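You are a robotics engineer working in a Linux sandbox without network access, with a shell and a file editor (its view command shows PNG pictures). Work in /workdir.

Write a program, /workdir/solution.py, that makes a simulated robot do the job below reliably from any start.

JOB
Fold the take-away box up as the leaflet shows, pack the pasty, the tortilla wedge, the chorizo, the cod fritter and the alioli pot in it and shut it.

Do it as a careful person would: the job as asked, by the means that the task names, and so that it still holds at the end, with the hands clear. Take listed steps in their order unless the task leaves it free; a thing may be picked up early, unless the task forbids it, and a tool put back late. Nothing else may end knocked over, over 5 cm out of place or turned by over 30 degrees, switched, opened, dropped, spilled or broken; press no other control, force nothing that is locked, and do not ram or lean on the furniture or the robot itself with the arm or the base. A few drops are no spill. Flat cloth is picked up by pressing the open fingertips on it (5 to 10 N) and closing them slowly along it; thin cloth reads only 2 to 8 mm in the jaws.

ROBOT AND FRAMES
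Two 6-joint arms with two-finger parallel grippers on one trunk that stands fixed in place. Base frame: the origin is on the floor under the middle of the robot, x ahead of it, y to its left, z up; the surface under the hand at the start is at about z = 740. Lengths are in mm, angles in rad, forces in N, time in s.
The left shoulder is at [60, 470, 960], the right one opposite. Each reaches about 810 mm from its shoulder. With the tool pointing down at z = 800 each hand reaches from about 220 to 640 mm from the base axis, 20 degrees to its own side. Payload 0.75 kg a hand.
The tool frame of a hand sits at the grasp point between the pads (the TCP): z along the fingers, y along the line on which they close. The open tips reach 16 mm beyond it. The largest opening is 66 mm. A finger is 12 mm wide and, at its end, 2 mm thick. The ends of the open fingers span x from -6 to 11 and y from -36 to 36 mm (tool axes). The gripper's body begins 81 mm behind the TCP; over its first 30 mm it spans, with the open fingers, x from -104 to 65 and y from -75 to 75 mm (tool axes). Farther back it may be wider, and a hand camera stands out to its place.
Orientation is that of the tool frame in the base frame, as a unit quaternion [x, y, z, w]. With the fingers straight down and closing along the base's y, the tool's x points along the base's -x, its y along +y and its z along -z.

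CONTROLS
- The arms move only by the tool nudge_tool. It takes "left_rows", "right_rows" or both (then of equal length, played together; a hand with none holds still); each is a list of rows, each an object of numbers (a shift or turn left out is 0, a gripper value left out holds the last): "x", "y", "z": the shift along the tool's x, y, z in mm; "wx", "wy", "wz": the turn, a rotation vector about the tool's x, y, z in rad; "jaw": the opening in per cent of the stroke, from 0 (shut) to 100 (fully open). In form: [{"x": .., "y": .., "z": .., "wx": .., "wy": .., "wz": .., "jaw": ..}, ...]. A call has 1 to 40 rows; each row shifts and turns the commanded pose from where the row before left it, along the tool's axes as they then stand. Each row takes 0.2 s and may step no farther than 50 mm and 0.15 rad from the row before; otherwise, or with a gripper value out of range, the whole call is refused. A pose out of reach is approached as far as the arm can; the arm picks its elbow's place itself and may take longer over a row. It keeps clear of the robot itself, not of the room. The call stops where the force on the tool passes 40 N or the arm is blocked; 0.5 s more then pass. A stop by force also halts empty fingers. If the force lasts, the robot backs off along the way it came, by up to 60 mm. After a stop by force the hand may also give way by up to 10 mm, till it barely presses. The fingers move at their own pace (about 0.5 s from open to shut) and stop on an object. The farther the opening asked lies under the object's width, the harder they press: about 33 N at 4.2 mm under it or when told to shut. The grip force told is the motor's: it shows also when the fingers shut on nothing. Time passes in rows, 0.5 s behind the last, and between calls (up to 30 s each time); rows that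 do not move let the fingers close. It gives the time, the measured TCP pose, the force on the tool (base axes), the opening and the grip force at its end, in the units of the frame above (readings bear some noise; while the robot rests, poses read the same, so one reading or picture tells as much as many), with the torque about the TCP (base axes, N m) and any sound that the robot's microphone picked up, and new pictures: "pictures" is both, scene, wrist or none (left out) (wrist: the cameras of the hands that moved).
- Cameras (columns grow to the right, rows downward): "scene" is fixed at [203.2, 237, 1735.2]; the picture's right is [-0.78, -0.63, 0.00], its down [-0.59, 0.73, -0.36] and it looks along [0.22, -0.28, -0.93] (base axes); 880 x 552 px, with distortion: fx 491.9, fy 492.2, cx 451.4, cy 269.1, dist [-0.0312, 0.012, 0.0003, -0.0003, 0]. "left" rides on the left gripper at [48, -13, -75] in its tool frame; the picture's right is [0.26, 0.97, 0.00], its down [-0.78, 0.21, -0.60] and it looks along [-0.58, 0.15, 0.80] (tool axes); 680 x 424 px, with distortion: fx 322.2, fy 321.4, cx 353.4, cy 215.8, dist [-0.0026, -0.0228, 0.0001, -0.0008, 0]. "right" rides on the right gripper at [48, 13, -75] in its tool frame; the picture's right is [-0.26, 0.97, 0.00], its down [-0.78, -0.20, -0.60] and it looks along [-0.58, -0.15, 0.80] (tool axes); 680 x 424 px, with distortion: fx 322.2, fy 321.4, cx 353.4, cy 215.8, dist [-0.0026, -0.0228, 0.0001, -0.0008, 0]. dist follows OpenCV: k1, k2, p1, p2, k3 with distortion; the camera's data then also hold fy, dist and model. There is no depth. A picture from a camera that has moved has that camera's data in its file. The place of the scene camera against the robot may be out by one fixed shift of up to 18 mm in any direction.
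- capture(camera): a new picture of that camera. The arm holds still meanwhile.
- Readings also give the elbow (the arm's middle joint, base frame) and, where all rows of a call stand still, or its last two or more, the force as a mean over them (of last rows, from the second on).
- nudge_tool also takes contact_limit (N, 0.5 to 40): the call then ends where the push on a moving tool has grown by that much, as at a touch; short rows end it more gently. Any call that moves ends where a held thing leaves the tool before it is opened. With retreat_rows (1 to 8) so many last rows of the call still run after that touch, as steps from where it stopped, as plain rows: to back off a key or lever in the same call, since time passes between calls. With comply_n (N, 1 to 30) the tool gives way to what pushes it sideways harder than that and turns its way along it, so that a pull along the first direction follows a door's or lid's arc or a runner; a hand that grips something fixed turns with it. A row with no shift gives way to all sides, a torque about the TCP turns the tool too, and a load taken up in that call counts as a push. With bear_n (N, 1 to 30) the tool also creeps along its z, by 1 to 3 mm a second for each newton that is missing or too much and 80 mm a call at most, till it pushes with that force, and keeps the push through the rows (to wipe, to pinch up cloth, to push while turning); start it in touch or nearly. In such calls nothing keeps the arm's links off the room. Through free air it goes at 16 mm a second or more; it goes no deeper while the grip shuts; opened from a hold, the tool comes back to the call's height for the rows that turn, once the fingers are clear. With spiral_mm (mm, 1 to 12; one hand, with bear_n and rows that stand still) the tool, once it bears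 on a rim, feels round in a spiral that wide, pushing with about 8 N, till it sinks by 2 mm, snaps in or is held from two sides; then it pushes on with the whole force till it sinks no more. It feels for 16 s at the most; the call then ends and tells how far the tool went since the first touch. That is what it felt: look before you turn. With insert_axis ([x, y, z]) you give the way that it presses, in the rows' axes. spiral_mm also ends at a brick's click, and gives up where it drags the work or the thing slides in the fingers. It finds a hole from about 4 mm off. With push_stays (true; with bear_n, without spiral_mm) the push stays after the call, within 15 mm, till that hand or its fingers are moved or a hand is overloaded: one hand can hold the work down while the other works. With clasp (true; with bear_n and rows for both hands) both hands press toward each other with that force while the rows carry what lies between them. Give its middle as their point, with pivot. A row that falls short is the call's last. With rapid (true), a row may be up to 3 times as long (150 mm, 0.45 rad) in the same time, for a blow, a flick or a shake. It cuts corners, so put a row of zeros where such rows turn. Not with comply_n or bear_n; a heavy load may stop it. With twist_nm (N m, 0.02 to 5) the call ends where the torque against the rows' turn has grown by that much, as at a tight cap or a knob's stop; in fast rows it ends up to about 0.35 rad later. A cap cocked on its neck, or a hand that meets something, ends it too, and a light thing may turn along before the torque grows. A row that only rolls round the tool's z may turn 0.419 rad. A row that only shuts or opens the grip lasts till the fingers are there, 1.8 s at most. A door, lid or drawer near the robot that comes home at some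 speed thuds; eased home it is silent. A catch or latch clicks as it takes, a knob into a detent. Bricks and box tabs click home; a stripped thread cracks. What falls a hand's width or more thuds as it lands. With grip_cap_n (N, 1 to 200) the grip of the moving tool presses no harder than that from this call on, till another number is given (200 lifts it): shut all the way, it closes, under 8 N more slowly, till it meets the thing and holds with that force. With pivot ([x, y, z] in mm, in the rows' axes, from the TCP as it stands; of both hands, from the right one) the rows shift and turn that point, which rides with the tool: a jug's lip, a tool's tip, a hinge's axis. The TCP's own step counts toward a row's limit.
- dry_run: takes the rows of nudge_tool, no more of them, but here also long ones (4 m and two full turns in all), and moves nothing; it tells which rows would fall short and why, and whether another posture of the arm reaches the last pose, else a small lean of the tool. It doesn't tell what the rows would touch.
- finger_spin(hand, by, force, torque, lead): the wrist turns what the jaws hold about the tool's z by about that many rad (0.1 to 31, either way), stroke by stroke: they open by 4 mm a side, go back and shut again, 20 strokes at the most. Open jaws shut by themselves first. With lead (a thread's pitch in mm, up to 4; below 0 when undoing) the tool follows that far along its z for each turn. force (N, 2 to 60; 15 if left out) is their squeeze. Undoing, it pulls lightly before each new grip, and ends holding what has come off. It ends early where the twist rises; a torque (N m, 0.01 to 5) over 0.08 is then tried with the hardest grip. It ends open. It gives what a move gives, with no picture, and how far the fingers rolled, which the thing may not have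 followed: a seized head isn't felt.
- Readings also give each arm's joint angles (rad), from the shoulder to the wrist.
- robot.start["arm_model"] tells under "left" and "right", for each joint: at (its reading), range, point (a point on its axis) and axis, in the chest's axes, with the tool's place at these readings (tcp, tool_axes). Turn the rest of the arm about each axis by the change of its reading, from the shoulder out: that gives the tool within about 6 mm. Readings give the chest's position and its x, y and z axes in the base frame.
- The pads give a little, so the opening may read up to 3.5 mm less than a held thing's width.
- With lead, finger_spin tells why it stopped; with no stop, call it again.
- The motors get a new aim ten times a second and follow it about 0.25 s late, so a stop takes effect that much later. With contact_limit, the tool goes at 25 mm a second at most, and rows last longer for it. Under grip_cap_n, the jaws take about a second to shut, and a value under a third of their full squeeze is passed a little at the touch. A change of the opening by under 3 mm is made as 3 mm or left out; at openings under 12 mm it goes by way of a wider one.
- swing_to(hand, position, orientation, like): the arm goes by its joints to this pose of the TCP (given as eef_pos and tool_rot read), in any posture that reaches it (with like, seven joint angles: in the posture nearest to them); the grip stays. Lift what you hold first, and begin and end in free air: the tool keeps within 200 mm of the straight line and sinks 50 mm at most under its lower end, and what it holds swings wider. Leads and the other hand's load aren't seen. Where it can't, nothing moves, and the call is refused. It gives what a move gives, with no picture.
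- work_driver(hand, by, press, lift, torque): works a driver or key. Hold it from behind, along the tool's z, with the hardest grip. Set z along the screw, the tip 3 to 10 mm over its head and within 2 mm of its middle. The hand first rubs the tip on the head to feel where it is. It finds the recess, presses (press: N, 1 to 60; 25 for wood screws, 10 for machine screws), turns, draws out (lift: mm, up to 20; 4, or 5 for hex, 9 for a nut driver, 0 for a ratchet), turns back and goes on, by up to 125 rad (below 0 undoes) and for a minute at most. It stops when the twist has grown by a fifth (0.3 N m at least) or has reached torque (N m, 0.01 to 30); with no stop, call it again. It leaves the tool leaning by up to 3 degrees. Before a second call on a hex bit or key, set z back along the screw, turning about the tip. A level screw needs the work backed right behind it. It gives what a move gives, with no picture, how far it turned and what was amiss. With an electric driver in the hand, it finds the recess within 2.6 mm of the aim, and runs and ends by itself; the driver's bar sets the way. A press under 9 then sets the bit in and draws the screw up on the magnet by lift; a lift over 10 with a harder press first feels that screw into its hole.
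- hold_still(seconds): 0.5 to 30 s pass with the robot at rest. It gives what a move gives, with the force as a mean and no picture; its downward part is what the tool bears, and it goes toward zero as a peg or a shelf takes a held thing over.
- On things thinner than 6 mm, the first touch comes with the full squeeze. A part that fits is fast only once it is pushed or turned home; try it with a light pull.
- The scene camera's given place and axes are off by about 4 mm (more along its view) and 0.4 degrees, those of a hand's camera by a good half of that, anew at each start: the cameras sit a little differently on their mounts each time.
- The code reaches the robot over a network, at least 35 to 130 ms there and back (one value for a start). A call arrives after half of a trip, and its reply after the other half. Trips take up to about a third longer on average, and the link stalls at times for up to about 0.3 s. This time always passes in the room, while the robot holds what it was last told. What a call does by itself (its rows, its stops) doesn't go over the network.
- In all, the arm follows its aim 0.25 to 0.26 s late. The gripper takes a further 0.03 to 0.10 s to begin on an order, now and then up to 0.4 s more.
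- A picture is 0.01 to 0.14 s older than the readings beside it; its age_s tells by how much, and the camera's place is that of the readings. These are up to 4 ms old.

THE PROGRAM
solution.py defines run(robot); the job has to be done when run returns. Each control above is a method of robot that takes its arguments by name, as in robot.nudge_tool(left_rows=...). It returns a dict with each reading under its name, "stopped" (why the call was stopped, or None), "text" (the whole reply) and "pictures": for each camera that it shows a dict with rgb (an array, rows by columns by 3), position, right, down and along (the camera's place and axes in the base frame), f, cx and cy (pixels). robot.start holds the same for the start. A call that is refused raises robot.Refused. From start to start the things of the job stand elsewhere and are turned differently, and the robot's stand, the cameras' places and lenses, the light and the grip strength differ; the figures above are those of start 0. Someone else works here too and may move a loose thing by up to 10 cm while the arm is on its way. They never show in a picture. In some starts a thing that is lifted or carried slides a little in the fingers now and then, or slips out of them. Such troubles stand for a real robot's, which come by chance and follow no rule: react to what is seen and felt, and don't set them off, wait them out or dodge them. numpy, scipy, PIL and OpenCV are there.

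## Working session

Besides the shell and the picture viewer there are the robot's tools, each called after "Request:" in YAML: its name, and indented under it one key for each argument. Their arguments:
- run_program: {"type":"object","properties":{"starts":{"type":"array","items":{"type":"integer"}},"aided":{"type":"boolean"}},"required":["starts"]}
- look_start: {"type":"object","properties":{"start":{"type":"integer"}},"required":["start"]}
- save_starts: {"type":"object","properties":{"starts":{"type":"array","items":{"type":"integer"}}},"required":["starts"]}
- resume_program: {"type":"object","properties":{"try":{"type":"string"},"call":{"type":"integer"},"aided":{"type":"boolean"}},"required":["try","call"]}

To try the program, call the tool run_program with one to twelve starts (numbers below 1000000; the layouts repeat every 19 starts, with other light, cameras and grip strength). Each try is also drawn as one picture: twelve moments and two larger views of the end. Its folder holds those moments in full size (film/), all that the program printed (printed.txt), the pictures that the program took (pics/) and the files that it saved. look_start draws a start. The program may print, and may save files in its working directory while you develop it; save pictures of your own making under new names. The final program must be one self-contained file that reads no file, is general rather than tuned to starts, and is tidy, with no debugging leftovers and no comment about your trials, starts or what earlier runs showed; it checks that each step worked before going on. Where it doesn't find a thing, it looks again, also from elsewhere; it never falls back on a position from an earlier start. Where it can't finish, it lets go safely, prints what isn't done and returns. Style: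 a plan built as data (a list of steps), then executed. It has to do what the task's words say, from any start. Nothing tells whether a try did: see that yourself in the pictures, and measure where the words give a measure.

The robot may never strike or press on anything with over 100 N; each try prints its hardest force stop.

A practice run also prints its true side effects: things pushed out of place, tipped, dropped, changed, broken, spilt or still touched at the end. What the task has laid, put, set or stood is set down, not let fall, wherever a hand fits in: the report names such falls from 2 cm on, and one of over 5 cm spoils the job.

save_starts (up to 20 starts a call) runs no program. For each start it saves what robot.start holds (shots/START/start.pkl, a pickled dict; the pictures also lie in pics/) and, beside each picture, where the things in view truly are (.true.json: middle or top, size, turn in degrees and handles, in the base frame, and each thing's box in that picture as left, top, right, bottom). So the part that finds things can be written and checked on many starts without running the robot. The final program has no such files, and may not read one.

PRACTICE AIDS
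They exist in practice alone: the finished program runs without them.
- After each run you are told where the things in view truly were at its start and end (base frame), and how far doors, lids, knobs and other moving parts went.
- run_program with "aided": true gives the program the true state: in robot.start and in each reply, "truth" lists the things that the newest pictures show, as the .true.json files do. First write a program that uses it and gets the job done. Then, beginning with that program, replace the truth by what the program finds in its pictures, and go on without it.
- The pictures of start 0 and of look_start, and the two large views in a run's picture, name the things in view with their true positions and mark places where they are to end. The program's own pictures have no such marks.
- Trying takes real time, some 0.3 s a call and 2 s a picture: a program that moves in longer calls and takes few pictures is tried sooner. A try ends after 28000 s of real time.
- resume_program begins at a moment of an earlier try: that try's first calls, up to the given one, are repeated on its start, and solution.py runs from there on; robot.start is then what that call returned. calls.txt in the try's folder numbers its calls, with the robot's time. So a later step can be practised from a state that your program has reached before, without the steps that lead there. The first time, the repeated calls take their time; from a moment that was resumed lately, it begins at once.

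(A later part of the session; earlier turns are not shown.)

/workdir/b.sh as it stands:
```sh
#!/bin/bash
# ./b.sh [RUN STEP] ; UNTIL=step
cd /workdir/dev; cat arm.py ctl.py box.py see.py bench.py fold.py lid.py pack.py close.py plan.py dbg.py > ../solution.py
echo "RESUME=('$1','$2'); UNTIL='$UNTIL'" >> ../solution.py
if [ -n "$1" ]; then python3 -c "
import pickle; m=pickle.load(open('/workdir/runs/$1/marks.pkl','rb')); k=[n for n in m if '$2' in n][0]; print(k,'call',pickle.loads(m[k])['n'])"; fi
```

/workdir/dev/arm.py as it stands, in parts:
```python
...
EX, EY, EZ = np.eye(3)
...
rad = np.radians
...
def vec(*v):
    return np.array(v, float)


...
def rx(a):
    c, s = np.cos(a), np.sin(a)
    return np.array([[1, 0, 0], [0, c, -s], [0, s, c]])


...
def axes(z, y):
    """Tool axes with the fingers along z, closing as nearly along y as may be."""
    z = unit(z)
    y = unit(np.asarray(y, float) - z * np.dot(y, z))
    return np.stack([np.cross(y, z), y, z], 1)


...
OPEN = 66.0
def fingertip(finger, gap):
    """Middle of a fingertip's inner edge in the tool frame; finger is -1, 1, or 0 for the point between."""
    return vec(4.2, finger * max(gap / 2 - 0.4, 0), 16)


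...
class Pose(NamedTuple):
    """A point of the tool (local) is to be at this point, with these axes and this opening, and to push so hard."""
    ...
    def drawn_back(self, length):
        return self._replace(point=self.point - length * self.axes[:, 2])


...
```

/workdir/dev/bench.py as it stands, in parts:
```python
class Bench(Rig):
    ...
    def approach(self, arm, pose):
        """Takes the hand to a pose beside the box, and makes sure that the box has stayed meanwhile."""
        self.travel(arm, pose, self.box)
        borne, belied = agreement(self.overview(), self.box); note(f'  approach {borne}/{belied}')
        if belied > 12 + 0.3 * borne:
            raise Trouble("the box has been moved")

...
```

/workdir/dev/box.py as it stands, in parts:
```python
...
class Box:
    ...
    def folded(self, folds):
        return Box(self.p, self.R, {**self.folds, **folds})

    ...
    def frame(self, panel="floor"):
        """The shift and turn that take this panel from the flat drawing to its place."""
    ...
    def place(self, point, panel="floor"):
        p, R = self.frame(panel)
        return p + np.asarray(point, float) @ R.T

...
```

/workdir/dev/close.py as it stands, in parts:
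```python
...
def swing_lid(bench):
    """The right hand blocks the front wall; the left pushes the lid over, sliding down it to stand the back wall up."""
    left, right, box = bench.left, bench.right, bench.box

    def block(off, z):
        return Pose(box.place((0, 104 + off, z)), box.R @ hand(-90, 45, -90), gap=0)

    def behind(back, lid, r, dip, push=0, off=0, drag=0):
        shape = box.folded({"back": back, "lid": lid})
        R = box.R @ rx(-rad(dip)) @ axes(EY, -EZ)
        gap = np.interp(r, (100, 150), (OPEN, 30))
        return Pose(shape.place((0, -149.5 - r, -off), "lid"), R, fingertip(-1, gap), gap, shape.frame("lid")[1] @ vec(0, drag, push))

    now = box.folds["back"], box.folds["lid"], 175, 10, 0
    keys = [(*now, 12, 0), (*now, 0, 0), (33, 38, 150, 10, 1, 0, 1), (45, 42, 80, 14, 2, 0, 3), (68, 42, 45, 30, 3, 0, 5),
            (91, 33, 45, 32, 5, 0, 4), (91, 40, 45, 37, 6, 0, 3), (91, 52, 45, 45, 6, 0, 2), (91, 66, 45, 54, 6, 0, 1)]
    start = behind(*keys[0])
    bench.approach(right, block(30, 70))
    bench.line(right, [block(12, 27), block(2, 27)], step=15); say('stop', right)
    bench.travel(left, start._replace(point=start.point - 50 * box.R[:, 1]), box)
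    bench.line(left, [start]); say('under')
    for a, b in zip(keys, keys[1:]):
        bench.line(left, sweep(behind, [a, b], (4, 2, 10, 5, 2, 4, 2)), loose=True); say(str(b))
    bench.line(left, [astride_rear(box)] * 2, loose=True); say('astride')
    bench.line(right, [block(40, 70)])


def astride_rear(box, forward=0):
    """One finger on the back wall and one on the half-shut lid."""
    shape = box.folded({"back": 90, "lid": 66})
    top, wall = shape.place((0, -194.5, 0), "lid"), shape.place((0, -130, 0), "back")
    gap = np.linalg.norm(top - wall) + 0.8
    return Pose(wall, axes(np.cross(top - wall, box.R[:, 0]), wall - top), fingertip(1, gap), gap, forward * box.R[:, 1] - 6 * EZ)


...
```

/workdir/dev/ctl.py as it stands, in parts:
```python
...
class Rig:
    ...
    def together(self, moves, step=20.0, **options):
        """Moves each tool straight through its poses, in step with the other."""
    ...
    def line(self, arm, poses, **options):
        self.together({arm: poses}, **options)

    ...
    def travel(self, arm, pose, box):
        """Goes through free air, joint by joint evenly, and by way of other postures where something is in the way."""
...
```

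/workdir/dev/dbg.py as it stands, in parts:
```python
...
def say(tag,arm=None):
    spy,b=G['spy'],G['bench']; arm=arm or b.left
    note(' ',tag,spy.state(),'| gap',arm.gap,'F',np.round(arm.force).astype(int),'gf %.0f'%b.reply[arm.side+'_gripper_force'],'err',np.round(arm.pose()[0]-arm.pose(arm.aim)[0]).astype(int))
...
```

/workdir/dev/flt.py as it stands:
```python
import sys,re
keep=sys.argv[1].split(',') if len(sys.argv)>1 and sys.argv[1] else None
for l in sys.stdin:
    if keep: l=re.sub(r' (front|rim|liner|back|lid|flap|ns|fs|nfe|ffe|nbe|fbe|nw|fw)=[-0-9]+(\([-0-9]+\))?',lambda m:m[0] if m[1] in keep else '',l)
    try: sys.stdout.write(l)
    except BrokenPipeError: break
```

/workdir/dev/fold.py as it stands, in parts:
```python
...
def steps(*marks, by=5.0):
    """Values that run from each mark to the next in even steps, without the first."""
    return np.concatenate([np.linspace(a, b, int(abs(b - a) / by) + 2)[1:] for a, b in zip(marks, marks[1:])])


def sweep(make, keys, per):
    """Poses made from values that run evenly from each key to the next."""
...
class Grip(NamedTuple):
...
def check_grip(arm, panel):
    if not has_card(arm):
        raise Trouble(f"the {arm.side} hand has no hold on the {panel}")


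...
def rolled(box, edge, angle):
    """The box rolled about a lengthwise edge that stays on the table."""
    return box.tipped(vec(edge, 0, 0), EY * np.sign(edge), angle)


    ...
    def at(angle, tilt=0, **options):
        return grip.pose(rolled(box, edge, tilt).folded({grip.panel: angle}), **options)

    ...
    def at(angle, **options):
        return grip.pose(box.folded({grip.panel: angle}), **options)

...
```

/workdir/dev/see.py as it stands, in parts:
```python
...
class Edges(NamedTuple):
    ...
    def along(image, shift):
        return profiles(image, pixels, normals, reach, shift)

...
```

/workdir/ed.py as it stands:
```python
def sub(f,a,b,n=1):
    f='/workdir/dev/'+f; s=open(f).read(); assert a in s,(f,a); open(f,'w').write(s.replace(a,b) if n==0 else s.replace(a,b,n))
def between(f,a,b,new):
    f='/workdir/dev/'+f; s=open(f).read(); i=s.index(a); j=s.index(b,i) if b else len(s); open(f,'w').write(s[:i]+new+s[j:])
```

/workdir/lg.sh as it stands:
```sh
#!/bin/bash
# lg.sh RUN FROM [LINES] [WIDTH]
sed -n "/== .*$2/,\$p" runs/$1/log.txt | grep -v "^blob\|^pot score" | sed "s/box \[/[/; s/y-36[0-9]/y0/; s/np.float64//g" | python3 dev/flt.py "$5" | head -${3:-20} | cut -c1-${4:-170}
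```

```bash
cd /workdir; cat dev/fold.py
```

```text
# ---------------------------------------------------------------- folding the base

def steps(*marks, by=5.0):
    """Values that run from each mark to the next in even steps, without the first."""
    return np.concatenate([np.linspace(a, b, int(abs(b - a) / by) + 2)[1:] for a, b in zip(marks, marks[1:])])


def sweep(make, keys, per):
    """Poses made from values that run evenly from each key to the next."""
    poses = []
    for a, b in zip(keys, keys[1:]):
        count = int(np.abs(np.subtract(b, a) / per).max()) + 1
        poses += [make(*values) for values in np.linspace(a, b, count + 1)[1:]]
    return poses


class Crease:
    """The plane across a crease, for one hand: out runs toward the free edge of the unfolded panel."""

    def __init__(self, box, panel, inner, shift=(0, 0, 0)):
        parent, point, out, _ = PANELS[panel]
        self.origin = box.place(point + shift, parent)
        R = box.frame(parent)[1]
        self.out, self.up, self.inner = R @ out, R[:, 2], inner

    def way(self, angle):
        return np.cos(rad(angle)) * self.out + np.sin(rad(angle)) * self.up

    def on(self, angle, r, lift=0.0):
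        """A point of the panel, r from the crease and lift above its middle plane."""
        return self.origin + r * self.way(angle) + lift * self.way(angle + 90)

    def tool(self, angle):
        """Jaws across the crease, the fingers pointing at it along the panel as folded by this angle."""
        return axes(-self.way(angle), self.inner * self.way(angle + 90))


class Grip(NamedTuple):
    """A hold on the faces of a panel: where the fingertips lie on the flat blank, and where they point."""
    panel: str
    spot: tuple
    bearing: float
    inner: int

    def pose(self, box, back=0.0, gap=None, push=np.zeros(3)):
        p, R = box.frame(self.panel)
        tool = R @ axes(rz(rad(self.bearing)) @ EX, self.inner * EZ)
        return Pose(p + R @ vec(*self.spot, CARD / 2) - back * tool[:, 2], tool, gap=gap, push=push)


FLAP = Grip("flap", (0, -355), 90, 1)
LINER = Grip("liner", (0, 182), -90, -1)


def has_card(arm):
    return 0.8 < arm.gap < 8


def check_grip(arm, panel):
    if not has_card(arm):
        raise Trouble(f"the {arm.side} hand has no hold on the {panel}")


def riding(arm, box, panel="floor"):
    """A function that gives the hand's pose for another shape or place of the box, as it now sits on this panel."""
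    (p, R), (P, Q) = box.frame(panel), arm.pose(arm.aim)

    def pose(other, push=np.zeros(3)):
        shift, swing = other.frame(panel)
        return Pose(shift + swing @ R.T @ (P - p), swing @ R.T @ Q, np.zeros(3), push=push)

    return pose


def lies_at(box, goal, shift=12, swing=4):
    return np.linalg.norm(box.p - goal.p) < shift and abs(wrap(rad(box.yaw - goal.yaw))) < rad(swing)


def slide(bench):
    """Presses both left fingertips on the floor of the blank and takes it to where both hands can work on it."""
    arm = bench.left

    def pose(b, press=0):
        return Pose(b.place((0, -50, CARD)), hand(b.yaw), gap=OPEN, push=-press * EZ)

    for _ in range(4):
        box = bench.look()
        goal = box.lying(max(385, bench.edge + 112), np.clip(box.p[1], 345, 365), 0)
        if lies_at(box, goal, 22, 16):
            return
        beyond = box.lying(*(goal.p + 0.15 * (goal.p - box.p) + 5 * unit(goal.p - box.p))[:2], -0.3 * box.yaw)
        bench.press(arm, pose(box), 12)
        bench.line(arm, [pose(beyond, 12)], step=10)
        bench.lift_off(arm)
        bench.box = goal.lying(*goal.p[:2], box.yaw)
    raise Trouble("the blank has not come along")


def lift_lid(bench, x=-20):
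    """The left hand holds the blank down while one right finger bears on the end of the flap and raises it."""
    left, right, box = bench.left, bench.right, bench.box
    spot = box.place((x, -40 if "near side" in box.folds else -125, CARD))
    bench.press(left, Pose(spot, box.R @ hand(180, 33, -90), vec(-0.6, 0, 16), OPEN), 22)
    crease, length = Crease(box.folded({"back": 0}), "lid", 1, (x, 0, 0)), 233

    def tip(angle, back=-2, lift=-1.0, down=0, push=0, tool=None):
        return Pose(crease.on(angle, length + back, lift), crease.tool(tool or 82 - angle / 2), fingertip(-1, OPEN), OPEN,
                    -down * EZ - push * crease.way(angle))

    def hook(a):
        return tip(a, np.interp(a, (0, 40), (-6, -26)), tool=np.interp(a, (20, 60), (55, 42)))

    bench.travel(right, tip(0, 10, 80), box)
    for push in (19, 22):
        bench.line(right, [tip(0, 8, 8)], step=15)
        bench.line(right, [tip(0, 6.5), tip(0, 6.5, down=14)], step=3)
        bench.line(right, [tip(0, down=d, push=p) for d, p in ((11, 0), (11, 7), (11, 8), (16, 13), (17, push), (17, push))], step=12); say('against', right)
        bench.line(right, [tip(0, down=d, push=push) for d in (12, 8, 4, 0)]
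                   + [tip(a, push=push) for a in np.r_[steps(0, 3, by=1), steps(3, 29, by=2.5)]], step=12); say('raised', right); note('   seen', scan_fold(bench.views(right, "both"), box, "lid").folds.get("lid", 0))
        borne = np.linalg.norm(right.pose()[0] - right.pose(right.aim)[0]) < 0.55 * push
        if borne or scan_fold(bench.views(right, "both"), box, "lid").folds.get("lid", 0) > 18:
            break
        bench.line(right, [tip(29, 14), tip(0, 14, 60)])
    else:
        raise Trouble("the finger slips off the flap")
    bench.line(right, [tip(a, push=push) for a in steps(29, 9, by=4)] + [tip(9), tip(9, 14), tip(0, 14, 4, tool=55)]); say('back', right)
    bench.line(right, [tip(0, -6, 4, tool=55)] + [hook(a) for a in steps(0, 58, by=4)]); say('top', right)
    bench.line(right, [hook(a) for a in steps(58, 20, by=6)], step=30)
    box = box.folded({"back": 0, "lid": 27, "flap": 8})
    bench.line(right, [FLAP.pose(box, gap=g) for g in (OPEN, 0, 0, 0)], grip_cap_n=200); say('held', right)
    bench.lift_off(left)
    if has_card(right):
        bench.box = box


def hold_flap(bench):
    """Sees to it that the right hand has the flap, by which it steadies, rolls and moves the box."""
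    right, box = bench.right, bench.box
    if not has_card(right):
        slope = box.folds.get("lid", 0) + box.folds.get("back", 0)
        if slope < 11:
            slide(bench)
            lift_lid(bench)
        else:
            steep = box.folded({"flap": max(40 - slope, 8)})
            level = box.folded({"lid": box.folds["lid"] + max(27 - slope, 0), "flap": 8})
            bench.approach(right, FLAP.pose(steep, back=50, gap=OPEN))
            bench.line(right, [FLAP.pose(steep)] + [FLAP.pose(level, gap=g) for g in (OPEN, 0, 0, 0)], step=15, grip_cap_n=200)
            bench.box = level
        check_grip(right, "flap")
        bench.look()
    p, R = right.pose(right.aim)
    _, y, z = R[:, 2] @ bench.box.frame("lid")[1]
    bench.box, bench.way_down = bench.box.folded({"flap": np.degrees(np.arctan2(-z, y))}), [Pose(p, R, np.zeros(3))]
    return riding(right, bench.box, "flap")


def bring(bench, x, y):
    """Drags the box there by its flap. Gives the box, and the right hand's pose as a function of the box."""
    for _ in range(3):
        flap, goal = hold_flap(bench), bench.box.lying(max(x, bench.edge + 103), y, 0)
        if lies_at(bench.box, goal):
            return bench.box, flap
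        bench.way_down = []
        bench.line(bench.right, [flap(goal)], step=15)
        bench.box = goal
        bench.look()
    raise Trouble("the box doesn't follow the hand")


def rolled(box, edge, angle):
    """The box rolled about a lengthwise edge that stays on the table."""
    return box.tipped(vec(edge, 0, 0), EY * np.sign(edge), angle)


def fold_side(bench, grip, place, edge, roll=27, deep=-10):
    """The right hand rolls the box to bring the side off the table; the left takes it and folds it well past upright.

    The fresh crease is stiff and needs a deep grip; a shallow one then leaves the hand room to fold it all the way.
    """
    left, right = bench.left, bench.right
    box, flap = bring(bench, *place)

    def at(angle, tilt=0, **options):
        return grip.pose(rolled(box, edge, tilt).folded({grip.panel: angle}), **options)

    first = max(32, box.folds.get(grip.panel, 0))
    bench.line(right, [flap(rolled(box, edge, a)) for a in steps(0, roll)]); say('rolled', right)
    bench.travel(left, at(first, roll - 2, back=75, gap=OPEN), rolled(box, edge, roll))
    bench.line(left, [at(first, roll - 2, back=deep)], step=15); say('around')
    bench.line(left, [at(first, roll - 2, back=deep, gap=0)] * 4, grip_cap_n=200); say('shut')
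    check_grip(left, grip.panel)
    path = np.linspace((first, roll - 2), (max(first, 67), 0), 10)[1:]
    bench.together({left: [at(*values, back=deep) for values in path],
                    right: [flap(rolled(box, edge, tilt)) for _, tilt in path]}, step=30); say('laid')
    bench.line(left, [at(a, back=deep, push=-3 * EZ) for a in steps(path[-1, 0], 120, 75, by=6)], step=30); say('creased')
    bench.line(left, [at(70, back=deep, gap=20)] * 2 + [at(70)] * 2 + [at(70, gap=0)] * 3, step=30); say('regrip')
    check_grip(left, grip.panel)
    bench.line(left, [at(a, push=-3 * EZ) for a in steps(70, 141)], step=30); say('over')
    bench.call("hold_still", seconds=3)
    bench.line(left, [at(a) for a in steps(141, 84, by=7)], step=30)
    bench.line(left, [at(84, gap=30)] * 2 + [at(82, back=80)]); say('free')
    bench.box = box.folded({grip.panel: 79})


def fold_ear(bench, ear, x, y):
    """Takes the ear from above and turns it in, well past square; x and y are the signs of its corner."""
    arm = bench.left
    box, _ = bring(bench, 395, 330)

    def merit(grip):
        poses = [grip.pose(box, back=50)] + [grip.pose(box.folded({ear: a})) for a in steps(0, 155, by=8)]
        return min(bench.ease(arm, poses), 1)

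    grip = max((Grip(ear, (126 * x, 128 * y), 90 + 90 * x + slant * x * y, inner)
                for slant in (0, 12, 24) for inner in (-y, y)), key=merit); note(grip, merit(grip))

    def at(angle, **options):
        return grip.pose(box.folded({grip.panel: angle}), **options)

    first = box.folds.get(grip.panel, 0)
    bench.travel(arm, at(first, back=50, gap=40), box)
    bench.line(arm, [at(first)], step=15)
    bench.line(arm, [at(first, gap=0)] * 3 + [at(a) for a in steps(first, 155, by=6)], step=30); say('over')
    check_grip(arm, grip.panel)
    bench.call("hold_still", seconds=3)
    bench.line(arm, [at(a) for a in steps(155, 100, by=6)] + [at(92, gap=26), at(85), at(85, back=50)], step=30); say('free')
    bench.box = box.folded({grip.panel: 84})


def front(wall, rim, liner):
    return {"front": wall, "rim": rim, "liner": liner}


def crease_front(bench, roll=25):
    """Takes the liner, creases the rim along the top of the front wall, and raises that wall part of the way."""
    left, right = bench.left, bench.right
    box, flap = bring(bench, 400, 300)

    def at(wall, rim, liner, along=0, down=0, tilt=0, under=0, **options):
        shape = rolled(box, -96.5, tilt).folded(front(wall, rim, liner))
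        pose = LINER.pose(shape, push=-along * shape.frame("front")[1][:, 1] - down * EZ, **options)
        return pose._replace(point=pose.point - under * shape.R[:, 2])

    bench.line(right, [flap(rolled(box, -96.5, a)) for a in steps(0, roll)]); say('rolled', right)
    first, taut, laid = (11, 13, 11, 0, 0, roll - 2), (15, 14, 12, 10, 0, roll - 2), (24, 32, 13, 14, 0, 0)
    bench.travel(left, at(*first, under=14, back=75, gap=OPEN), rolled(box, -96.5, roll))
    bench.line(left, [at(*first, under=14), at(*first, under=4)], step=15); say('around')
    bench.line(left, [at(*first, gap=0)] * 4, grip_cap_n=200); say('shut')
    check_grip(left, "liner")
    bench.line(left, sweep(at, [first, taut], 6))
    path = np.linspace(taut, laid, 9)[1:]
    bench.together({left: [at(*values) for values in path],
                    right: [flap(rolled(box, -96.5, values[-1])) for values in path]}, step=30); say('laid')
    bench.line(right, [flap(box.folded({"lid": a})) for a in steps(box.folds["lid"], 52)], step=30)
    bench.box = box = box.folded({"lid": 52})
    bench.way_down = [flap(box)]
    keys = [laid[:5], (38, 74, 14, 12, 0), (14, 118, 14, 8, 3), (30, 104, 10, 10, 0), (66, 76, 5, 10, 0), (34, 70, 5, 0, 0)]
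    for a, b in zip(keys, keys[1:]):
        bench.line(left, sweep(at, [a, b], 5), step=30); say(str(b))
        if b[1] > 110:
            bench.call("hold_still", seconds=3)
    bench.line(left, [at(32, 70, 5, gap=30)] * 2 + [at(32, 70, 5, back=60)], step=30); say('free')
    bench.box = box.folded(front(30, 70, 4))


def roll_over(bench):
    """The outer finger stands the front wall up and backs it, while the inner one rolls the liner down inside."""
    arm = bench.left
    box, _ = bring(bench, 400, 300)

    def outer(wall, height):
        return box.folded({"front": wall}).place((0, 101.5 + height, 0), "front")

    def tool(lean):
        return box.R @ axes(rx(-rad(lean)) @ -EZ, EY)

    def behind(wall, push=0):
        return Pose(outer(wall, 49) + np.interp(wall, (30, 90), (9, 10)) * tool(4)[:, 2], tool(4), fingertip(1, OPEN), OPEN,
                    -push * (box.R[:, 1] + 0.25 * EZ))

    def astride(wall, depth, lean, gap, down, inward):
        return Pose(outer(wall, 48 - depth), tool(lean), fingertip(1, gap), gap, -inward * box.R[:, 1] - down * EZ)

    def swung(y, z, lean, down, inward, gap=None):
        width = (103 - y) * np.cos(rad(lean)) + max(-lean - 5.5, 0) * 0.017 * (49.5 - z)
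        return Pose(box.place((0, y, z)), tool(lean), fingertip(-1, width), width if gap is None else gap,
                    -inward * box.R[:, 1] - down * EZ)

    start = box.folds["front"]
    ready = behind(start)._replace(point=behind(start).point + 8 * box.R[:, 1])
    bench.travel(arm, ready.raised(70), box)
    bench.line(arm, [ready] + [behind(w, 7 * min((w - start) / 30, 1)) for w in steps(start, 80)], step=12); say('A')
    keys = [(80, 8, 4, OPEN, 2, 7), (80, 8, 52, OPEN, 2, 7), (80, 8, 52, 42, 2, 6), (77, 8, 10, 42, 7, 2), (90, 8, 10, 42, 7, 12),
            (90, 8, 40, 50, 2, 12), (90, 9, 10, 48, 5, 10)]
    for a, b in zip(keys, keys[1:]):
        bench.line(arm, sweep(astride, [a, b], (3, 3, 6, 5, 4, 4)), loose=True); say(str(b))
    keys = [(55.5, 47, 10, 5, 10), (58, 34, 2, 12, 8), (62, 25, -4, 16, 7), (68, 18, -7, 16, 6), (73, 12, -7, 14, 6),
            (74, 4, -7, 12, 6), (82, 4, -7, 2, 4), (93, 4, -7, 0, 3)]
    for a, b in zip(keys, keys[1:]):
        bench.line(arm, [swung(*values) for values in np.linspace(a, b, 5)[1:]], loose=True); say(str(b))
    for down, inward in ((0, 3), (-4, -3), (0, -7), (-6, 0)):
        bench.line(arm, [swung(93, 4, -7, down, inward, gap=0)] * 6, loose=True); say('E')
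        if closed := arm.gap < 12:
            break
    bench.line(arm, [Pose(box.place((0, 98.5, z)), tool(0), gap=30 if closed else OPEN) for z in (11, 11, 11, 11, 90)], loose=True); say('out')
    bench.box = box.folded({**front(90, 80, 100), "near side": 89, "far side": 89} if closed else front(55, 80, 45))


def latch(bench):
    """Pinches wall and liner together and draws them down till the tabs have clicked into the floor."""
    arm, box = bench.left, bench.box

    def at(z, gap, down=0):
        return Pose(box.place((0, 98.3, z)), box.R @ axes(rx(rad(3)) @ -EZ, EY), gap=gap, push=-down * EZ)

    bench.travel(arm, at(90, 30), box)
    bench.line(arm, [at(12, 30)], step=12)
    for force in (15, 19, 13, 25, 16):
        if bench.clicks >= 2:
            break
        for cap in (6, force):
            bench.line(arm, [at(12, 0)] * 7, grip_cap_n=cap, loose=True); say(f'cap{cap}')
        bench.call("hold_still", seconds=3)
        bench.line(arm, [at(12, 0, 12)] * 5, loose=True); say('down')
        bench.line(arm, [at(12, 30)] * 4, grip_cap_n=200, loose=True); say('open')
    bench.line(arm, [at(90, 30)])
    if bench.clicks < 2:
        raise Trouble("the tabs have not clicked")
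    bench.box = box.folded({**front(90, 83, 97), "near front ear": 90, "far front ear": 90})
```

```bash
cd /workdir; for s in 9 15 4; do echo "#### $s"; ./lg.sh 084_start$s "crease the front" 24 190 front,rim,liner; done
```

```text
#### 9
== crease the front wall #150 t=479 real=680
  look #153 349/0 [394.5 298.3] 0.3 d [-0.5  1.3] 0.3
  rolled #154 [391, 295, 780] y-1 t24 | gap 1.9 F [ 6  5 -5] gf 33 err [ 0 -1  0]
  around #156 [391, 294, 781] y-1 t24 | gap 65.9 F [ 5  1 -7] gf 0 err [1 2 3]
  shut #157 [390, 294, 782] y-1 t23 liner=12 rim=12 front=9 | gap 1.9 F [ 4  3 -2] gf 33 err [0 2 3]
  laid #159 [402, 290, 742] y-359 t0 liner=15 rim=32 front=21 | gap 1.9 F [-6  3  5] gf 33 err [-1 -3  2]
  (38, 74, 14, 12, 0) #161 [401, 288, 743] y-359 t1 liner=12 rim=86 front=25 | gap 1.9 F [-5  6  2] gf 33 err [-1 -6 -1]
  (14, 118, 14, 8, 3) #162 [401, 292, 741] y0 t0 liner=11 front=11 rim=122 | gap 1.9 F [-5  4  5] gf 33 err [ 0 -7  1]
  (30, 104, 10, 10, 0) #164 [401, 292, 744] y0 t1 liner=6 front=18 rim=118 | gap 1.9 F [ 6 -2 -6] gf 33 err [ 0 -5  0]
  (66, 76, 5, 10, 0) #165 [400, 290, 748] y0 t4 liner=4 front=29 rim=111 | gap 1.9 F [-6 12  4] gf 33 err [-1 10 -3]
  (34, 70, 5, 0, 0) #166 [400, 296, 745] y0 t2 liner=4 rim=86 front=18 | gap 1.9 F [ 8 -1 -4] gf 34 err [0 3 1]
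  free #167 [400, 297, 742] y0 t0 rim=70 front=12 | gap 29.7 F [ 1  0 -6] gf 0 err [2 1 3]
scan front 8 0;scan rim 72 -91;  look #169 344/0 [399.5 298.4] 0.2 d [-0.5  0.4] 0.2 front=9 rim=67 liner=7
TROUBLE the front stands at 9 degrees
scan front 8 0;scan rim 64 0;  look #175 347/1 [399.4 299.9] 0.0 d [-1.6  0.9] 0.0 front=11 rim=65 liner=8
  rolled #176 [388, 304, 780] y-1 t24 | gap 1.9 F [ 3 10  0] gf 33 err [-1  2  0]
  around #179 [388, 303, 781] y-1 t24 rim=71 front=13 | gap 65.9 F [ 5  2 -6] gf 0 err [1 2 1]
  shut #180 [388, 303, 781] y-1 t24 rim=70 front=12 | gap 0.0 F [ 4  3 -8] gf 22 err [0 2 2]
TROUBLE the left hand has no hold on the liner
scan front 8 0;scan rim 64 0;  look #188 354/4 [398.8 305.2] -0.1 d [-1.2  1.2] -0.1 front=10 rim=65 liner=8
  rolled #189 [387, 303, 781] y-1 t24 | gap 1.9 F [ 4 10 -1] gf 33 err [-2  0  0]
  around #192 [387, 303, 781] y-1 t24 rim=70 front=12 | gap 65.9 F [ 4  2 -6] gf 0 err [2 2 3]
  shut #193 [387, 303, 781] y-1 t24 rim=70 front=12 | gap 0.0 F [ 5  3 -7] gf 24 err [1 2 3]
TROUBLE the left hand has no hold on the liner
#### 15
== crease the front wall #149 t=464 real=657
  look #152 282/0 [397.  298.8] -0.1 d [ 1.  -2.2] -0.1
  rolled #153 [383, 301, 782] y0 t24 | gap 2.0 F [ 6  5 -5] gf 22 err [ 0 -1  1]
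  around #155 [384, 300, 782] y0 t25 | gap 66.0 F [ 5  2 -7] gf 0 err [ 1 -1 -1]
  shut #156 [383, 300, 781] y0 t24 liner=12 rim=12 front=9 | gap 2.3 F [5 3 0] gf 22 err [ 0 -2  0]
  laid #158 [395, 294, 742] y-359 t0 liner=15 rim=22 front=29 | gap 2.0 F [-5  4  6] gf 22 err [-1 -7  1]
  (38, 74, 14, 12, 0) #160 [395, 292, 741] y-358 t0 liner=14 rim=75 front=36 | gap 2.0 F [-4  7  4] gf 22 err [ 0 -5 -3]
  (14, 118, 14, 8, 3) #161 [395, 292, 741] y-358 t0 liner=12 front=14 rim=119 | gap 2.0 F [-4  7  6] gf 22 err [ 0 -5 -1]
  (30, 104, 10, 10, 0) #163 [395, 292, 741] y-358 t0 liner=7 rim=107 front=30 | gap 2.0 F [ 6  0 -5] gf 22 err [ 0 -5 -1]
  (66, 76, 5, 10, 0) #164 [394, 292, 742] y-358 t0 liner=5 rim=86 front=56 | gap 2.0 F [-3  8  3] gf 22 err [ 0  2 -4]
  (34, 70, 5, 0, 0) #165 [394, 299, 744] y-359 t1 liner=4 rim=72 front=32 | gap 2.0 F [ 8 -3 -4] gf 22 err [0 0 1]
  free #166 [393, 300, 742] y-359 t0 liner=4 rim=68 front=25 | gap 30.0 F [ 1  1 -6] gf 0 err [ 2 -2  0]
scan front 24 -59;scan rim 64 -40;  look #168 279/1 [394.  299.7] 1.2 d [ 1.  -1.3] 0.2 front=26 rim=65 liner=6
== roll the front wall over the ears #168 t=507 real=731
  A #170 [395, 298, 741] y-359 t0 liner=4 rim=65 front=78 | gap 66.0 F [-1  4 -3] gf 0 err [ 1 -2  2]
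  (80, 8, 52, 66.0, 2, 7) #171 [394, 298, 742] y-359 t0 liner=4 rim=63 front=78 | gap 66.0 F [-5  1  3] gf 0 err [ 0 -2  0]
  (80, 8, 52, 42, 2, 6) #172 [394, 298, 742] y-359 t0 rim=61 liner=3 front=78 | gap 42.6 F [-4  1  4] gf 1 err [-1 -3 -1]
  (77, 8, 10, 42, 7, 2) #173 [394, 298, 741] y-359 t0 rim=90 liner=8 front=87 | gap 42.6 F [-1  0  4] gf 1 err [ 0 -6  2]
  (90, 8, 10, 42, 7, 12) #174 [394, 298, 742] y-359 t0 rim=86 liner=6 front=91 | gap 43.2 F [-2  6 -2] gf 2 err [-1 -5  2]
  (90, 8, 40, 50, 2, 12) #175 [395, 297, 742] y-359 t0 rim=67 liner=4 front=91 | gap 51.2 F [-5  4  3] gf 2 err [ 0 -6  1]
  (90, 9, 10, 48, 5, 10) #176 [395, 297, 741] y-359 t0 liner=10 rim=84 front=91 | gap 48.8 F [-2  5  1] gf 1 err [ 0 -6  0]
  (58, 34, 2, 12, 8) #177 [395, 297, 741] y-359 t0 liner=16 rim=99 front=91 | gap 45.9 F [-3  4  8] gf 1 err [-1 -5  0]
  (62, 25, -4, 16, 7) #178 [395, 297, 741] y-359 t0 liner=32 rim=99 front=91 | gap 41.2 F [-2  4  8] gf 2 err [-1 -4 -2]
  (68, 18, -7, 16, 6) #179 [395, 297, 741] y-359 t0 liner=46 front=91 rim=99 | gap 36.3 F [-5  4  8] gf 3 err [-3 -4 -4]
#### 4
== crease the front wall #151 t=492 real=687
  look #154 348/1 [396.7 300.3] -0.0 d [2.7 0.3] -0.0
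  rolled #155 [387, 298, 780] y-1 t24 | gap 2.0 F [ 5  5 -5] gf 26 err [0 1 1]
  around #157 [388, 296, 781] y-1 t24 | gap 66.0 F [ 6  2 -8] gf 0 err [-3 -2 -1]
  shut #158 [387, 297, 781] y-1 t23 liner=12 rim=12 front=9 | gap 2.0 F [4 2 0] gf 26 err [-3 -2 -1]
  laid #160 [399, 291, 742] y-359 t0 liner=15 rim=32 front=20 | gap 2.0 F [-9  4  5] gf 27 err [-4 -6 -3]
  (38, 74, 14, 12, 0) #162 [398, 289, 742] y0 t0 liner=12 rim=83 front=30 | gap 2.0 F [-6  7  3] gf 26 err [-4 -7 -4]
  (14, 118, 14, 8, 3) #163 [398, 291, 741] y0 t0 liner=11 front=10 rim=124 | gap 2.0 F [-5  4  6] gf 27 err [-3 -8 -2]
  (30, 104, 10, 10, 0) #165 [399, 292, 742] y0 t0 liner=6 front=22 rim=116 | gap 2.0 F [ 8 -1 -6] gf 26 err [-3 -6 -4]
  (66, 76, 5, 10, 0) #166 [398, 291, 743] y0 t1 liner=3 rim=102 front=42 | gap 2.0 F [-5 11  5] gf 26 err [-3  6 -7]
  (34, 70, 5, 0, 0) #167 [399, 297, 743] y0 t1 liner=2 rim=81 front=25 | gap 2.0 F [ 7 -2 -5] gf 26 err [-1  0 -2]
  free #168 [399, 299, 742] y0 t0 rim=71 front=19 | gap 30.0 F [ 1  2 -5] gf 0 err [-2 -2  0]
scan front 24 -38;scan rim 72 -82;  look #170 353/1 [401.4 299.4] -0.6 d [ 2.4 -0.6] -0.6 front=20 rim=68 liner=4
== roll the front wall over the ears #170 t=537 real=765
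  A #172 [399, 296, 741] y0 t0 rim=68 front=78 | gap 66.0 F [-2  5 -4] gf 0 err [ 0 -1  0]
  (80, 8, 52, 66.0, 2, 7) #173 [398, 296, 742] y0 t0 rim=66 front=77 | gap 66.0 F [-5  2  3] gf 0 err [-1 -2 -1]
  (80, 8, 52, 42, 2, 6) #174 [398, 296, 742] y0 t0 rim=64 front=79 | gap 41.9 F [-5  0  4] gf 0 err [-2 -4 -2]
  (77, 8, 10, 42, 7, 2) #175 [399, 296, 741] y0 t0 rim=93 liner=5 front=87 | gap 41.9 F [-2  1  4] gf 1 err [ 0 -5  1]
  (90, 8, 10, 42, 7, 12) #176 [399, 296, 742] y0 t0 rim=89 liner=4 front=91 | gap 42.6 F [-5  7 -2] gf 2 err [ 0 -4  1]
  (90, 8, 40, 50, 2, 12) #177 [399, 296, 742] y0 t0 rim=71 front=91 | gap 50.2 F [-7  4  2] gf 2 err [-2 -4 -1]
  (90, 9, 10, 48, 5, 10) #178 [399, 296, 742] y0 t0 liner=6 rim=88 front=91 | gap 49.8 F [-4  6 -2] gf 1 err [-1 -5 -1]
  (58, 34, 2, 12, 8) #179 [399, 296, 741] y0 t0 liner=18 rim=99 front=91 | gap 44.6 F [-3  6  8] gf 1 err [-1 -3 -2]
  (62, 25, -4, 16, 7) #180 [399, 296, 741] y0 t0 liner=35 rim=99 front=91 | gap 41.6 F [-4  4  9] gf 2 err [-2 -3 -5]
  (68, 18, -7, 16, 6) #181 [399, 296, 741] y0 t0 liner=47 front=91 rim=99 | gap 35.6 F [-5  5  7] gf 3 err [-4 -2 -5]
```

```bash
cd /workdir
cat > /tmp/e.py <<'E'
import sys; sys.path.insert(0,'/workdir')
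from ed import *
between('close.py','    def behind(back, lid, r, dip','    start = behind(*keys[0])','''    def behind(back, lid, r, dip, gap, push=0, off=0, drag=0):
        shape = box.folded({"back": back, "lid": lid})
        R = box.R @ rx(-rad(dip)) @ axes(EY, -EZ)
        return Pose(shape.place((0, -149.5 - r, -off), "lid"), R, fingertip(-1, gap), gap, shape.frame("lid")[1] @ vec(0, drag, push))

    now = box.folds["back"], box.folds["lid"], 175, 10, 30, 0
    keys = [(*now, 12, 0), (*now, 0, 0), (30, 36, 150, 10, 30, 1, 0, 1), (34, 37, 70, 16, 24, 2, 0, 2), (45, 36, 15, 29, 24, 3, 0, 3),
            (68, 34, 12, 32, 28, 5, 0, 2), (91, 33, 12, 32, 33, 7, 0, 1), (91, 35, 45, 34, OPEN, 7, 0, 0),
            (91, 52, 45, 45, OPEN, 6, 0, 2), (91, 66, 45, 54, OPEN, 6, 0, 1)]
''')
sub('close.py','(4, 2, 10, 5, 2, 4, 2)','(4, 2, 10, 5, 8, 2, 4, 2)')
E
python3 /tmp/e.py; cat ed.py; sed -n 1,32p dev/close.py; cat dev/ctl.py
```

```text
def sub(f,a,b,n=1):
    f='/workdir/dev/'+f; s=open(f).read(); assert a in s,(f,a); open(f,'w').write(s.replace(a,b) if n==0 else s.replace(a,b,n))
def between(f,a,b,new):
    f='/workdir/dev/'+f; s=open(f).read(); i=s.index(a); j=s.index(b,i) if b else len(s); open(f,'w').write(s[:i]+new+s[j:])


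# ---------------------------------------------------------------- shutting

def swing_lid(bench):
    """The right hand blocks the front wall; the left pushes the lid over, sliding down it to stand the back wall up."""
    left, right, box = bench.left, bench.right, bench.box

    def block(off, z):
        return Pose(box.place((0, 104 + off, z)), box.R @ hand(-90, 45, -90), gap=0)

    def behind(back, lid, r, dip, gap, push=0, off=0, drag=0):
        shape = box.folded({"back": back, "lid": lid})
        R = box.R @ rx(-rad(dip)) @ axes(EY, -EZ)
        return Pose(shape.place((0, -149.5 - r, -off), "lid"), R, fingertip(-1, gap), gap, shape.frame("lid")[1] @ vec(0, drag, push))

    now = box.folds["back"], box.folds["lid"], 175, 10, 30, 0
    keys = [(*now, 12, 0), (*now, 0, 0), (30, 36, 150, 10, 30, 1, 0, 1), (34, 37, 70, 16, 24, 2, 0, 2), (45, 36, 15, 29, 24, 3, 0, 3),
            (68, 34, 12, 32, 28, 5, 0, 2), (91, 33, 12, 32, 33, 7, 0, 1), (91, 35, 45, 34, OPEN, 7, 0, 0),
            (91, 52, 45, 45, OPEN, 6, 0, 2), (91, 66, 45, 54, OPEN, 6, 0, 1)]
    start = behind(*keys[0])
    bench.approach(right, block(30, 70))
    bench.line(right, [block(12, 27), block(2, 27)], step=15); say('stop', right)
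    bench.travel(left, start._replace(point=start.point - 50 * box.R[:, 1]), box)
    bench.line(left, [start]); say('under')
    for a, b in zip(keys, keys[1:]):
        bench.line(left, sweep(behind, [a, b], (4, 2, 10, 5, 8, 2, 4, 2)), loose=True); say(str(b))
    bench.line(left, [astride_rear(box)] * 2, loose=True); say('astride')
    bench.line(right, [block(40, 70)])


def astride_rear(box, forward=0):


STAND = vec(-400, -900, 0), vec(170, 900, 833)
FOOD_TOP = TABLE + 37


class Rig:
    """The robot: moves its arms and takes its pictures."""

    def __init__(self, robot):
        self.robot = robot
        self.arms = {side: Arm(side, robot.start) for side in ("left", "right")}
        self.left, self.right = self.arms.values()
        self.reply, self.clicks = robot.start, 0
        self.far = 590.0  # the table is known to be free up to this x, and the leaflet behind it leans back
        self.tray = -80.0  # the food stands to the right of this y

    def call(self, name, **arguments):
        self.reply = getattr(self.robot, name)(**arguments)
        self.clicks += str(self.reply.get("heard")).count("click")
        for arm in self.arms.values():
            arm.read(self.reply)
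        return self.reply

    def anchor(self, arm):
        """Gives the arm an absolute command where it stands, so that the rows have a known origin."""
        q = arm.q - sum(arm.lag(arm.q)) / 2
        p, R = arm.forward(q)
        like = np.insert(q * arm.signs, 2, 0.0)
        self.call("swing_to", hand=arm.side, position=p.tolist(), like=like.tolist(),
                  orientation=Rotation.from_matrix(R).as_quat().tolist())
        arm.take_command(q)

    def play(self, paths, loose=False, **options):
        """Runs each arm along its path of (joint readings, point that pushes, push, opening).

        With loose, it is no mishap that the card slips from between the fingers.
        """
        first, last = 0, len(next(iter(paths.values())))
        while first < last:
            rows, marks = {arm: [] for arm in paths}, []
            while first < last and len(marks) < 37:
                commands = {arm: arm.plan(*path[first][:3]) for arm, path in paths.items()}
                sizes = [np.linalg.norm(arm.step(command), axis=1) / (47, 0.14) for arm, command in commands.items()]
                count = int(np.max(sizes)) + 1
                for arm, command in commands.items():
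                    rows[arm] += [arm.row(q, paths[arm][first][3]) for q in np.linspace(arm.command, command, count + 1)[1:]]
                marks += [first] * count
                first += 1
            reply = self.call("nudge_tool", **{arm.side + "_rows": rows[arm] for arm in paths}, **options)
            stop = reply["stopped"] or next((reply[key] for key in reply if "out of reach" in key), None)
            if not stop:
                continue
            idle = {arm: [(arm.aim, arm.pushed_at, arm.push, None)] * 2 for arm in self.arms.values() if arm not in paths}
            for arm in self.arms.values():  # a stop drops the commands of both arms
                self.anchor(arm)
            if idle:
                self.play(idle, loose=True)
            if not (loose and "left the tool" in stop):
                raise Trouble(stop)
            row = re.search(r"row (\d+)", stop)
            first = marks[min(int(row[1]), len(marks)) - 1 if row else 0]

    def together(self, moves, step=20.0, **options):
        """Moves each tool straight through its poses, in step with the other."""
        paths = {arm: [] for arm in moves}
        now = {arm: (*arm.pose(arm.aim), arm.push) for arm in moves}
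        for poses in zip(*moves.values()):
            count = 1
            for (p, R, before), (target, Q, local, _, push) in zip(now.values(), poses):
                count = max(count, np.linalg.norm(target - p - R @ local) / step, np.linalg.norm(push - before) / 7,
                            np.linalg.norm(turn_vector(R.T @ Q)) * max(150 / step, 9))
            count = int(np.ceil(count))
            for arm, (target, Q, local, gap, push) in zip(moves, poses):
                p, R, before = now[arm]
                start, swing = p + R @ local, turn_vector(R.T @ Q)
                for t in np.arange(1, count + 1) / count:
                    S, point, force = R @ turn(swing * t), start + (target - start) * t, before + (push - before) * t
                    q = arm.reach(point - S @ local, S)
                    paths[arm].append((q, point, force, gap))
                now[arm] = target - Q @ local, Q, push
        self.play(paths, **options)

    def line(self, arm, poses, **options):
        self.together({arm: poses}, **options)

    def clearance(self, arm, gap, box, fingers=True):
        """A function that tells, for a list of postures, how far the arm keeps from all that is known to be there."""
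        other = self.right if arm is self.left else self.left
        middles, radii = other.balls(other.q, other.gap)
        card = box.distances() if box else None

        def measure(postures):
            points, sizes = map(np.concatenate, zip(*(arm.balls(q, gap) for q in postures)))
            behind = np.maximum(self.far - points[:, 0] + 0.36 * (points[:, 2] - TABLE), self.tray - points[:, 1])
            rooms = [points[:, 2] - TABLE, behind * 0.94,
                     block_distance(points, *STAND), block_distance(points, vec(200, -450, 0), vec(700, self.tray, FOOD_TOP)),
                     (np.linalg.norm(points[:, None] - middles, axis=2) - radii).min(1),
                     block_distance(points, arm.shoulder - 130 * EZ, arm.shoulder + 30 * EZ) - 100]
            room = np.min(rooms + ([card(points)] if card else []), 0) - sizes
            return room.reshape(len(postures), -1)[:, 0 if fingers else 8:].min(1)

        return measure

    def ease(self, arm, poses):
        """How far these poses keep from the arm's limits and from obstacles: 1 is ample, and under 0 won't do."""
        path = [arm.posture(pose) for pose in poses]
        if any(q is None for q in path):
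            return -np.inf
        q = np.array(path)
        limits = np.minimum(q - JOINT_RANGE[:, 0], JOINT_RANGE[:, 1] - q).min()
        return min(limits / 0.2, (q[:, 2].min() - 0.35) / 0.2, (q[:, 4].min() - 0.15) / 0.3,
                   (0.8 - np.abs(np.diff(q, axis=0)).max(initial=0)) / 0.3, self.clearance(arm, 30, None, False)(q).min() / 20)

    def travel(self, arm, pose, box):
        """Goes through free air, joint by joint evenly, and by way of other postures where something is in the way."""
        start, goal = arm.aim, arm.reach(pose.point - pose.axes @ pose.local, pose.axes)
        measure = self.clearance(arm, max(arm.gap, pose.gap or 0), box)
        ends = measure([start, goal])

        def postures(vias):
            corners, path = [start, *vias, goal], []
            for a, b in zip(corners, corners[1:]):
                count = int(np.ceil(max(np.abs(b - a)[:3].sum() / 0.07, np.abs(b - a)[3:].sum() / 0.1, 1)))
                path += list(np.linspace(a, b, count + 1)[1:])
            return path

        def shortfall(path):
            rows = np.arange(1, len(path) + 1)
            wanted = np.minimum(np.minimum(ends[0] - 2 + 2 * rows, ends[1] - 2 + 2 * (len(path) - rows)), 35)
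            return (wanted - measure(path)).max()

        def drawn(q):
            p, R = arm.pose(q)
            ways = [arm.solve(p + up * EZ - back * R[:, 2], R) for up, back in ((50, 0), (110, 0), (0, 60), (170, 0))]
            return [way for way in ways if way is not None] + [q - lift * vec(0, 1, 0, 0, 0, 0) for lift in (0.2, 0.4)]

        firsts, lasts = drawn(start), drawn(goal)
        routes = [[]] + [[q] for q in firsts + lasts] + [[a, b] for a in firsts for b in lasts]
        routes += [[a, (a + b) / 2 - vec(0, lift, 0, 0, 0, 0), b] for a in firsts for b in lasts for lift in (0.25, 0.5)]
        best, least = None, np.inf
        for path in sorted(map(postures, routes), key=len):
            short = shortfall(path) if np.min(path, 0)[1] > -1.2 else np.inf
            if short < least:
                best, least = path, short
            if least <= 0:
                break
        if least > 25:
            raise Trouble(f"the {arm.side} hand finds no free way")
        self.play({arm: [(q, None, np.zeros(3), pose.gap) for q in best]})
```

```bash
cd /workdir; cat > /tmp/e.py <<'E'
import sys; sys.path.insert(0,'/workdir')
from ed import *
sub('close.py','''    swing_lid(bench)
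''','''    if box.folds["back"] + box.folds["lid"] < 90:
        swing_lid(bench)
    else:
        bench.approach(left, astride_rear(box).drawn_back(60))
        bench.line(left, [astride_rear(box)], step=10, loose=True)
''')
between('fold.py',"    bench.line(right, [flap(rolled(box, -96.5, a)) for a in steps(0, roll)]); say('rolled', right)\n    first, taut","    for a, b in zip(keys, keys[1:]):\n        bench.line(left, sweep(at, [a, b], 5)",'''    if box.folds.get("rim", 0) > 45:
        laid = (*(box.folds.get(panel, 0) for panel in ("front", "rim", "liner")), 0, 0)
        bench.travel(left, at(*laid, back=60, gap=40), box)
        bench.line(left, [at(*laid)] + [at(*laid, gap=0)] * 4, step=15, grip_cap_n=200)
        check_grip(left, "liner")
    else:
        bench.line(right, [flap(rolled(box, -96.5, a)) for a in steps(0, roll)]); say('rolled', right)
        first, taut, laid = (11, 13, 11, 0, 0, roll - 2), (15, 14, 12, 10, 0, roll - 2), (24, 32, 13, 14, 0, 0)
        bench.travel(left, at(*first, under=14, back=75, gap=OPEN), rolled(box, -96.5, roll))
        bench.line(left, [at(*first, under=14), at(*first, under=4)], step=15); say('around')
        bench.line(left, [at(*first, gap=0)] * 4, grip_cap_n=200); say('shut')
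        check_grip(left, "liner")
        bench.line(left, sweep(at, [first, taut], 6))
        path = np.linspace(taut, laid, 9)[1:]
        bench.together({left: [at(*values) for values in path],
                        right: [flap(rolled(box, -96.5, values[-1])) for values in path]}, step=30); say('laid')
    bench.line(right, [flap(box.folded({"lid": a})) for a in steps(box.folds["lid"], 52)], step=30)
    bench.box = box = box.folded({"lid": 52})
    bench.way_down = [flap(box)]
    keys = [laid[:5], (38, 74, 14, 12, 0), (14, 118, 14, 8, 3), (30, 108, 10, 13, 0), (55, 92, 6, 15, 0), (82, 66, 5, 14, 0),
            (36, 70, 5, 0, 0)]
''')
sub('fold.py','''        if b[1] > 110:
''','''        if b[0] > 80 or b[1] > 110:
''')
E
python3 /tmp/e.py; ./b.sh; cd dev; python3 fake.py 9 10 2>&1 | tail -8
```

```text
9 | fold the far wing | l jump 0.17 reach 520 q4 0.54 lim 0.31 room 6 rows 123 | 0.1s
10 | take hold of the flap | l jump 0.06 reach 555 q4 0.60 lim 0.26 room 37 rows 185 | r jump 0.54 reach 510 q4 0.28 lim 0.41 room 29 rows 113 | 0.1s
10 | fold the far wing | l jump 0.17 reach 520 q4 0.54 lim 0.30 room 6 rows 123 | 0.1s
```

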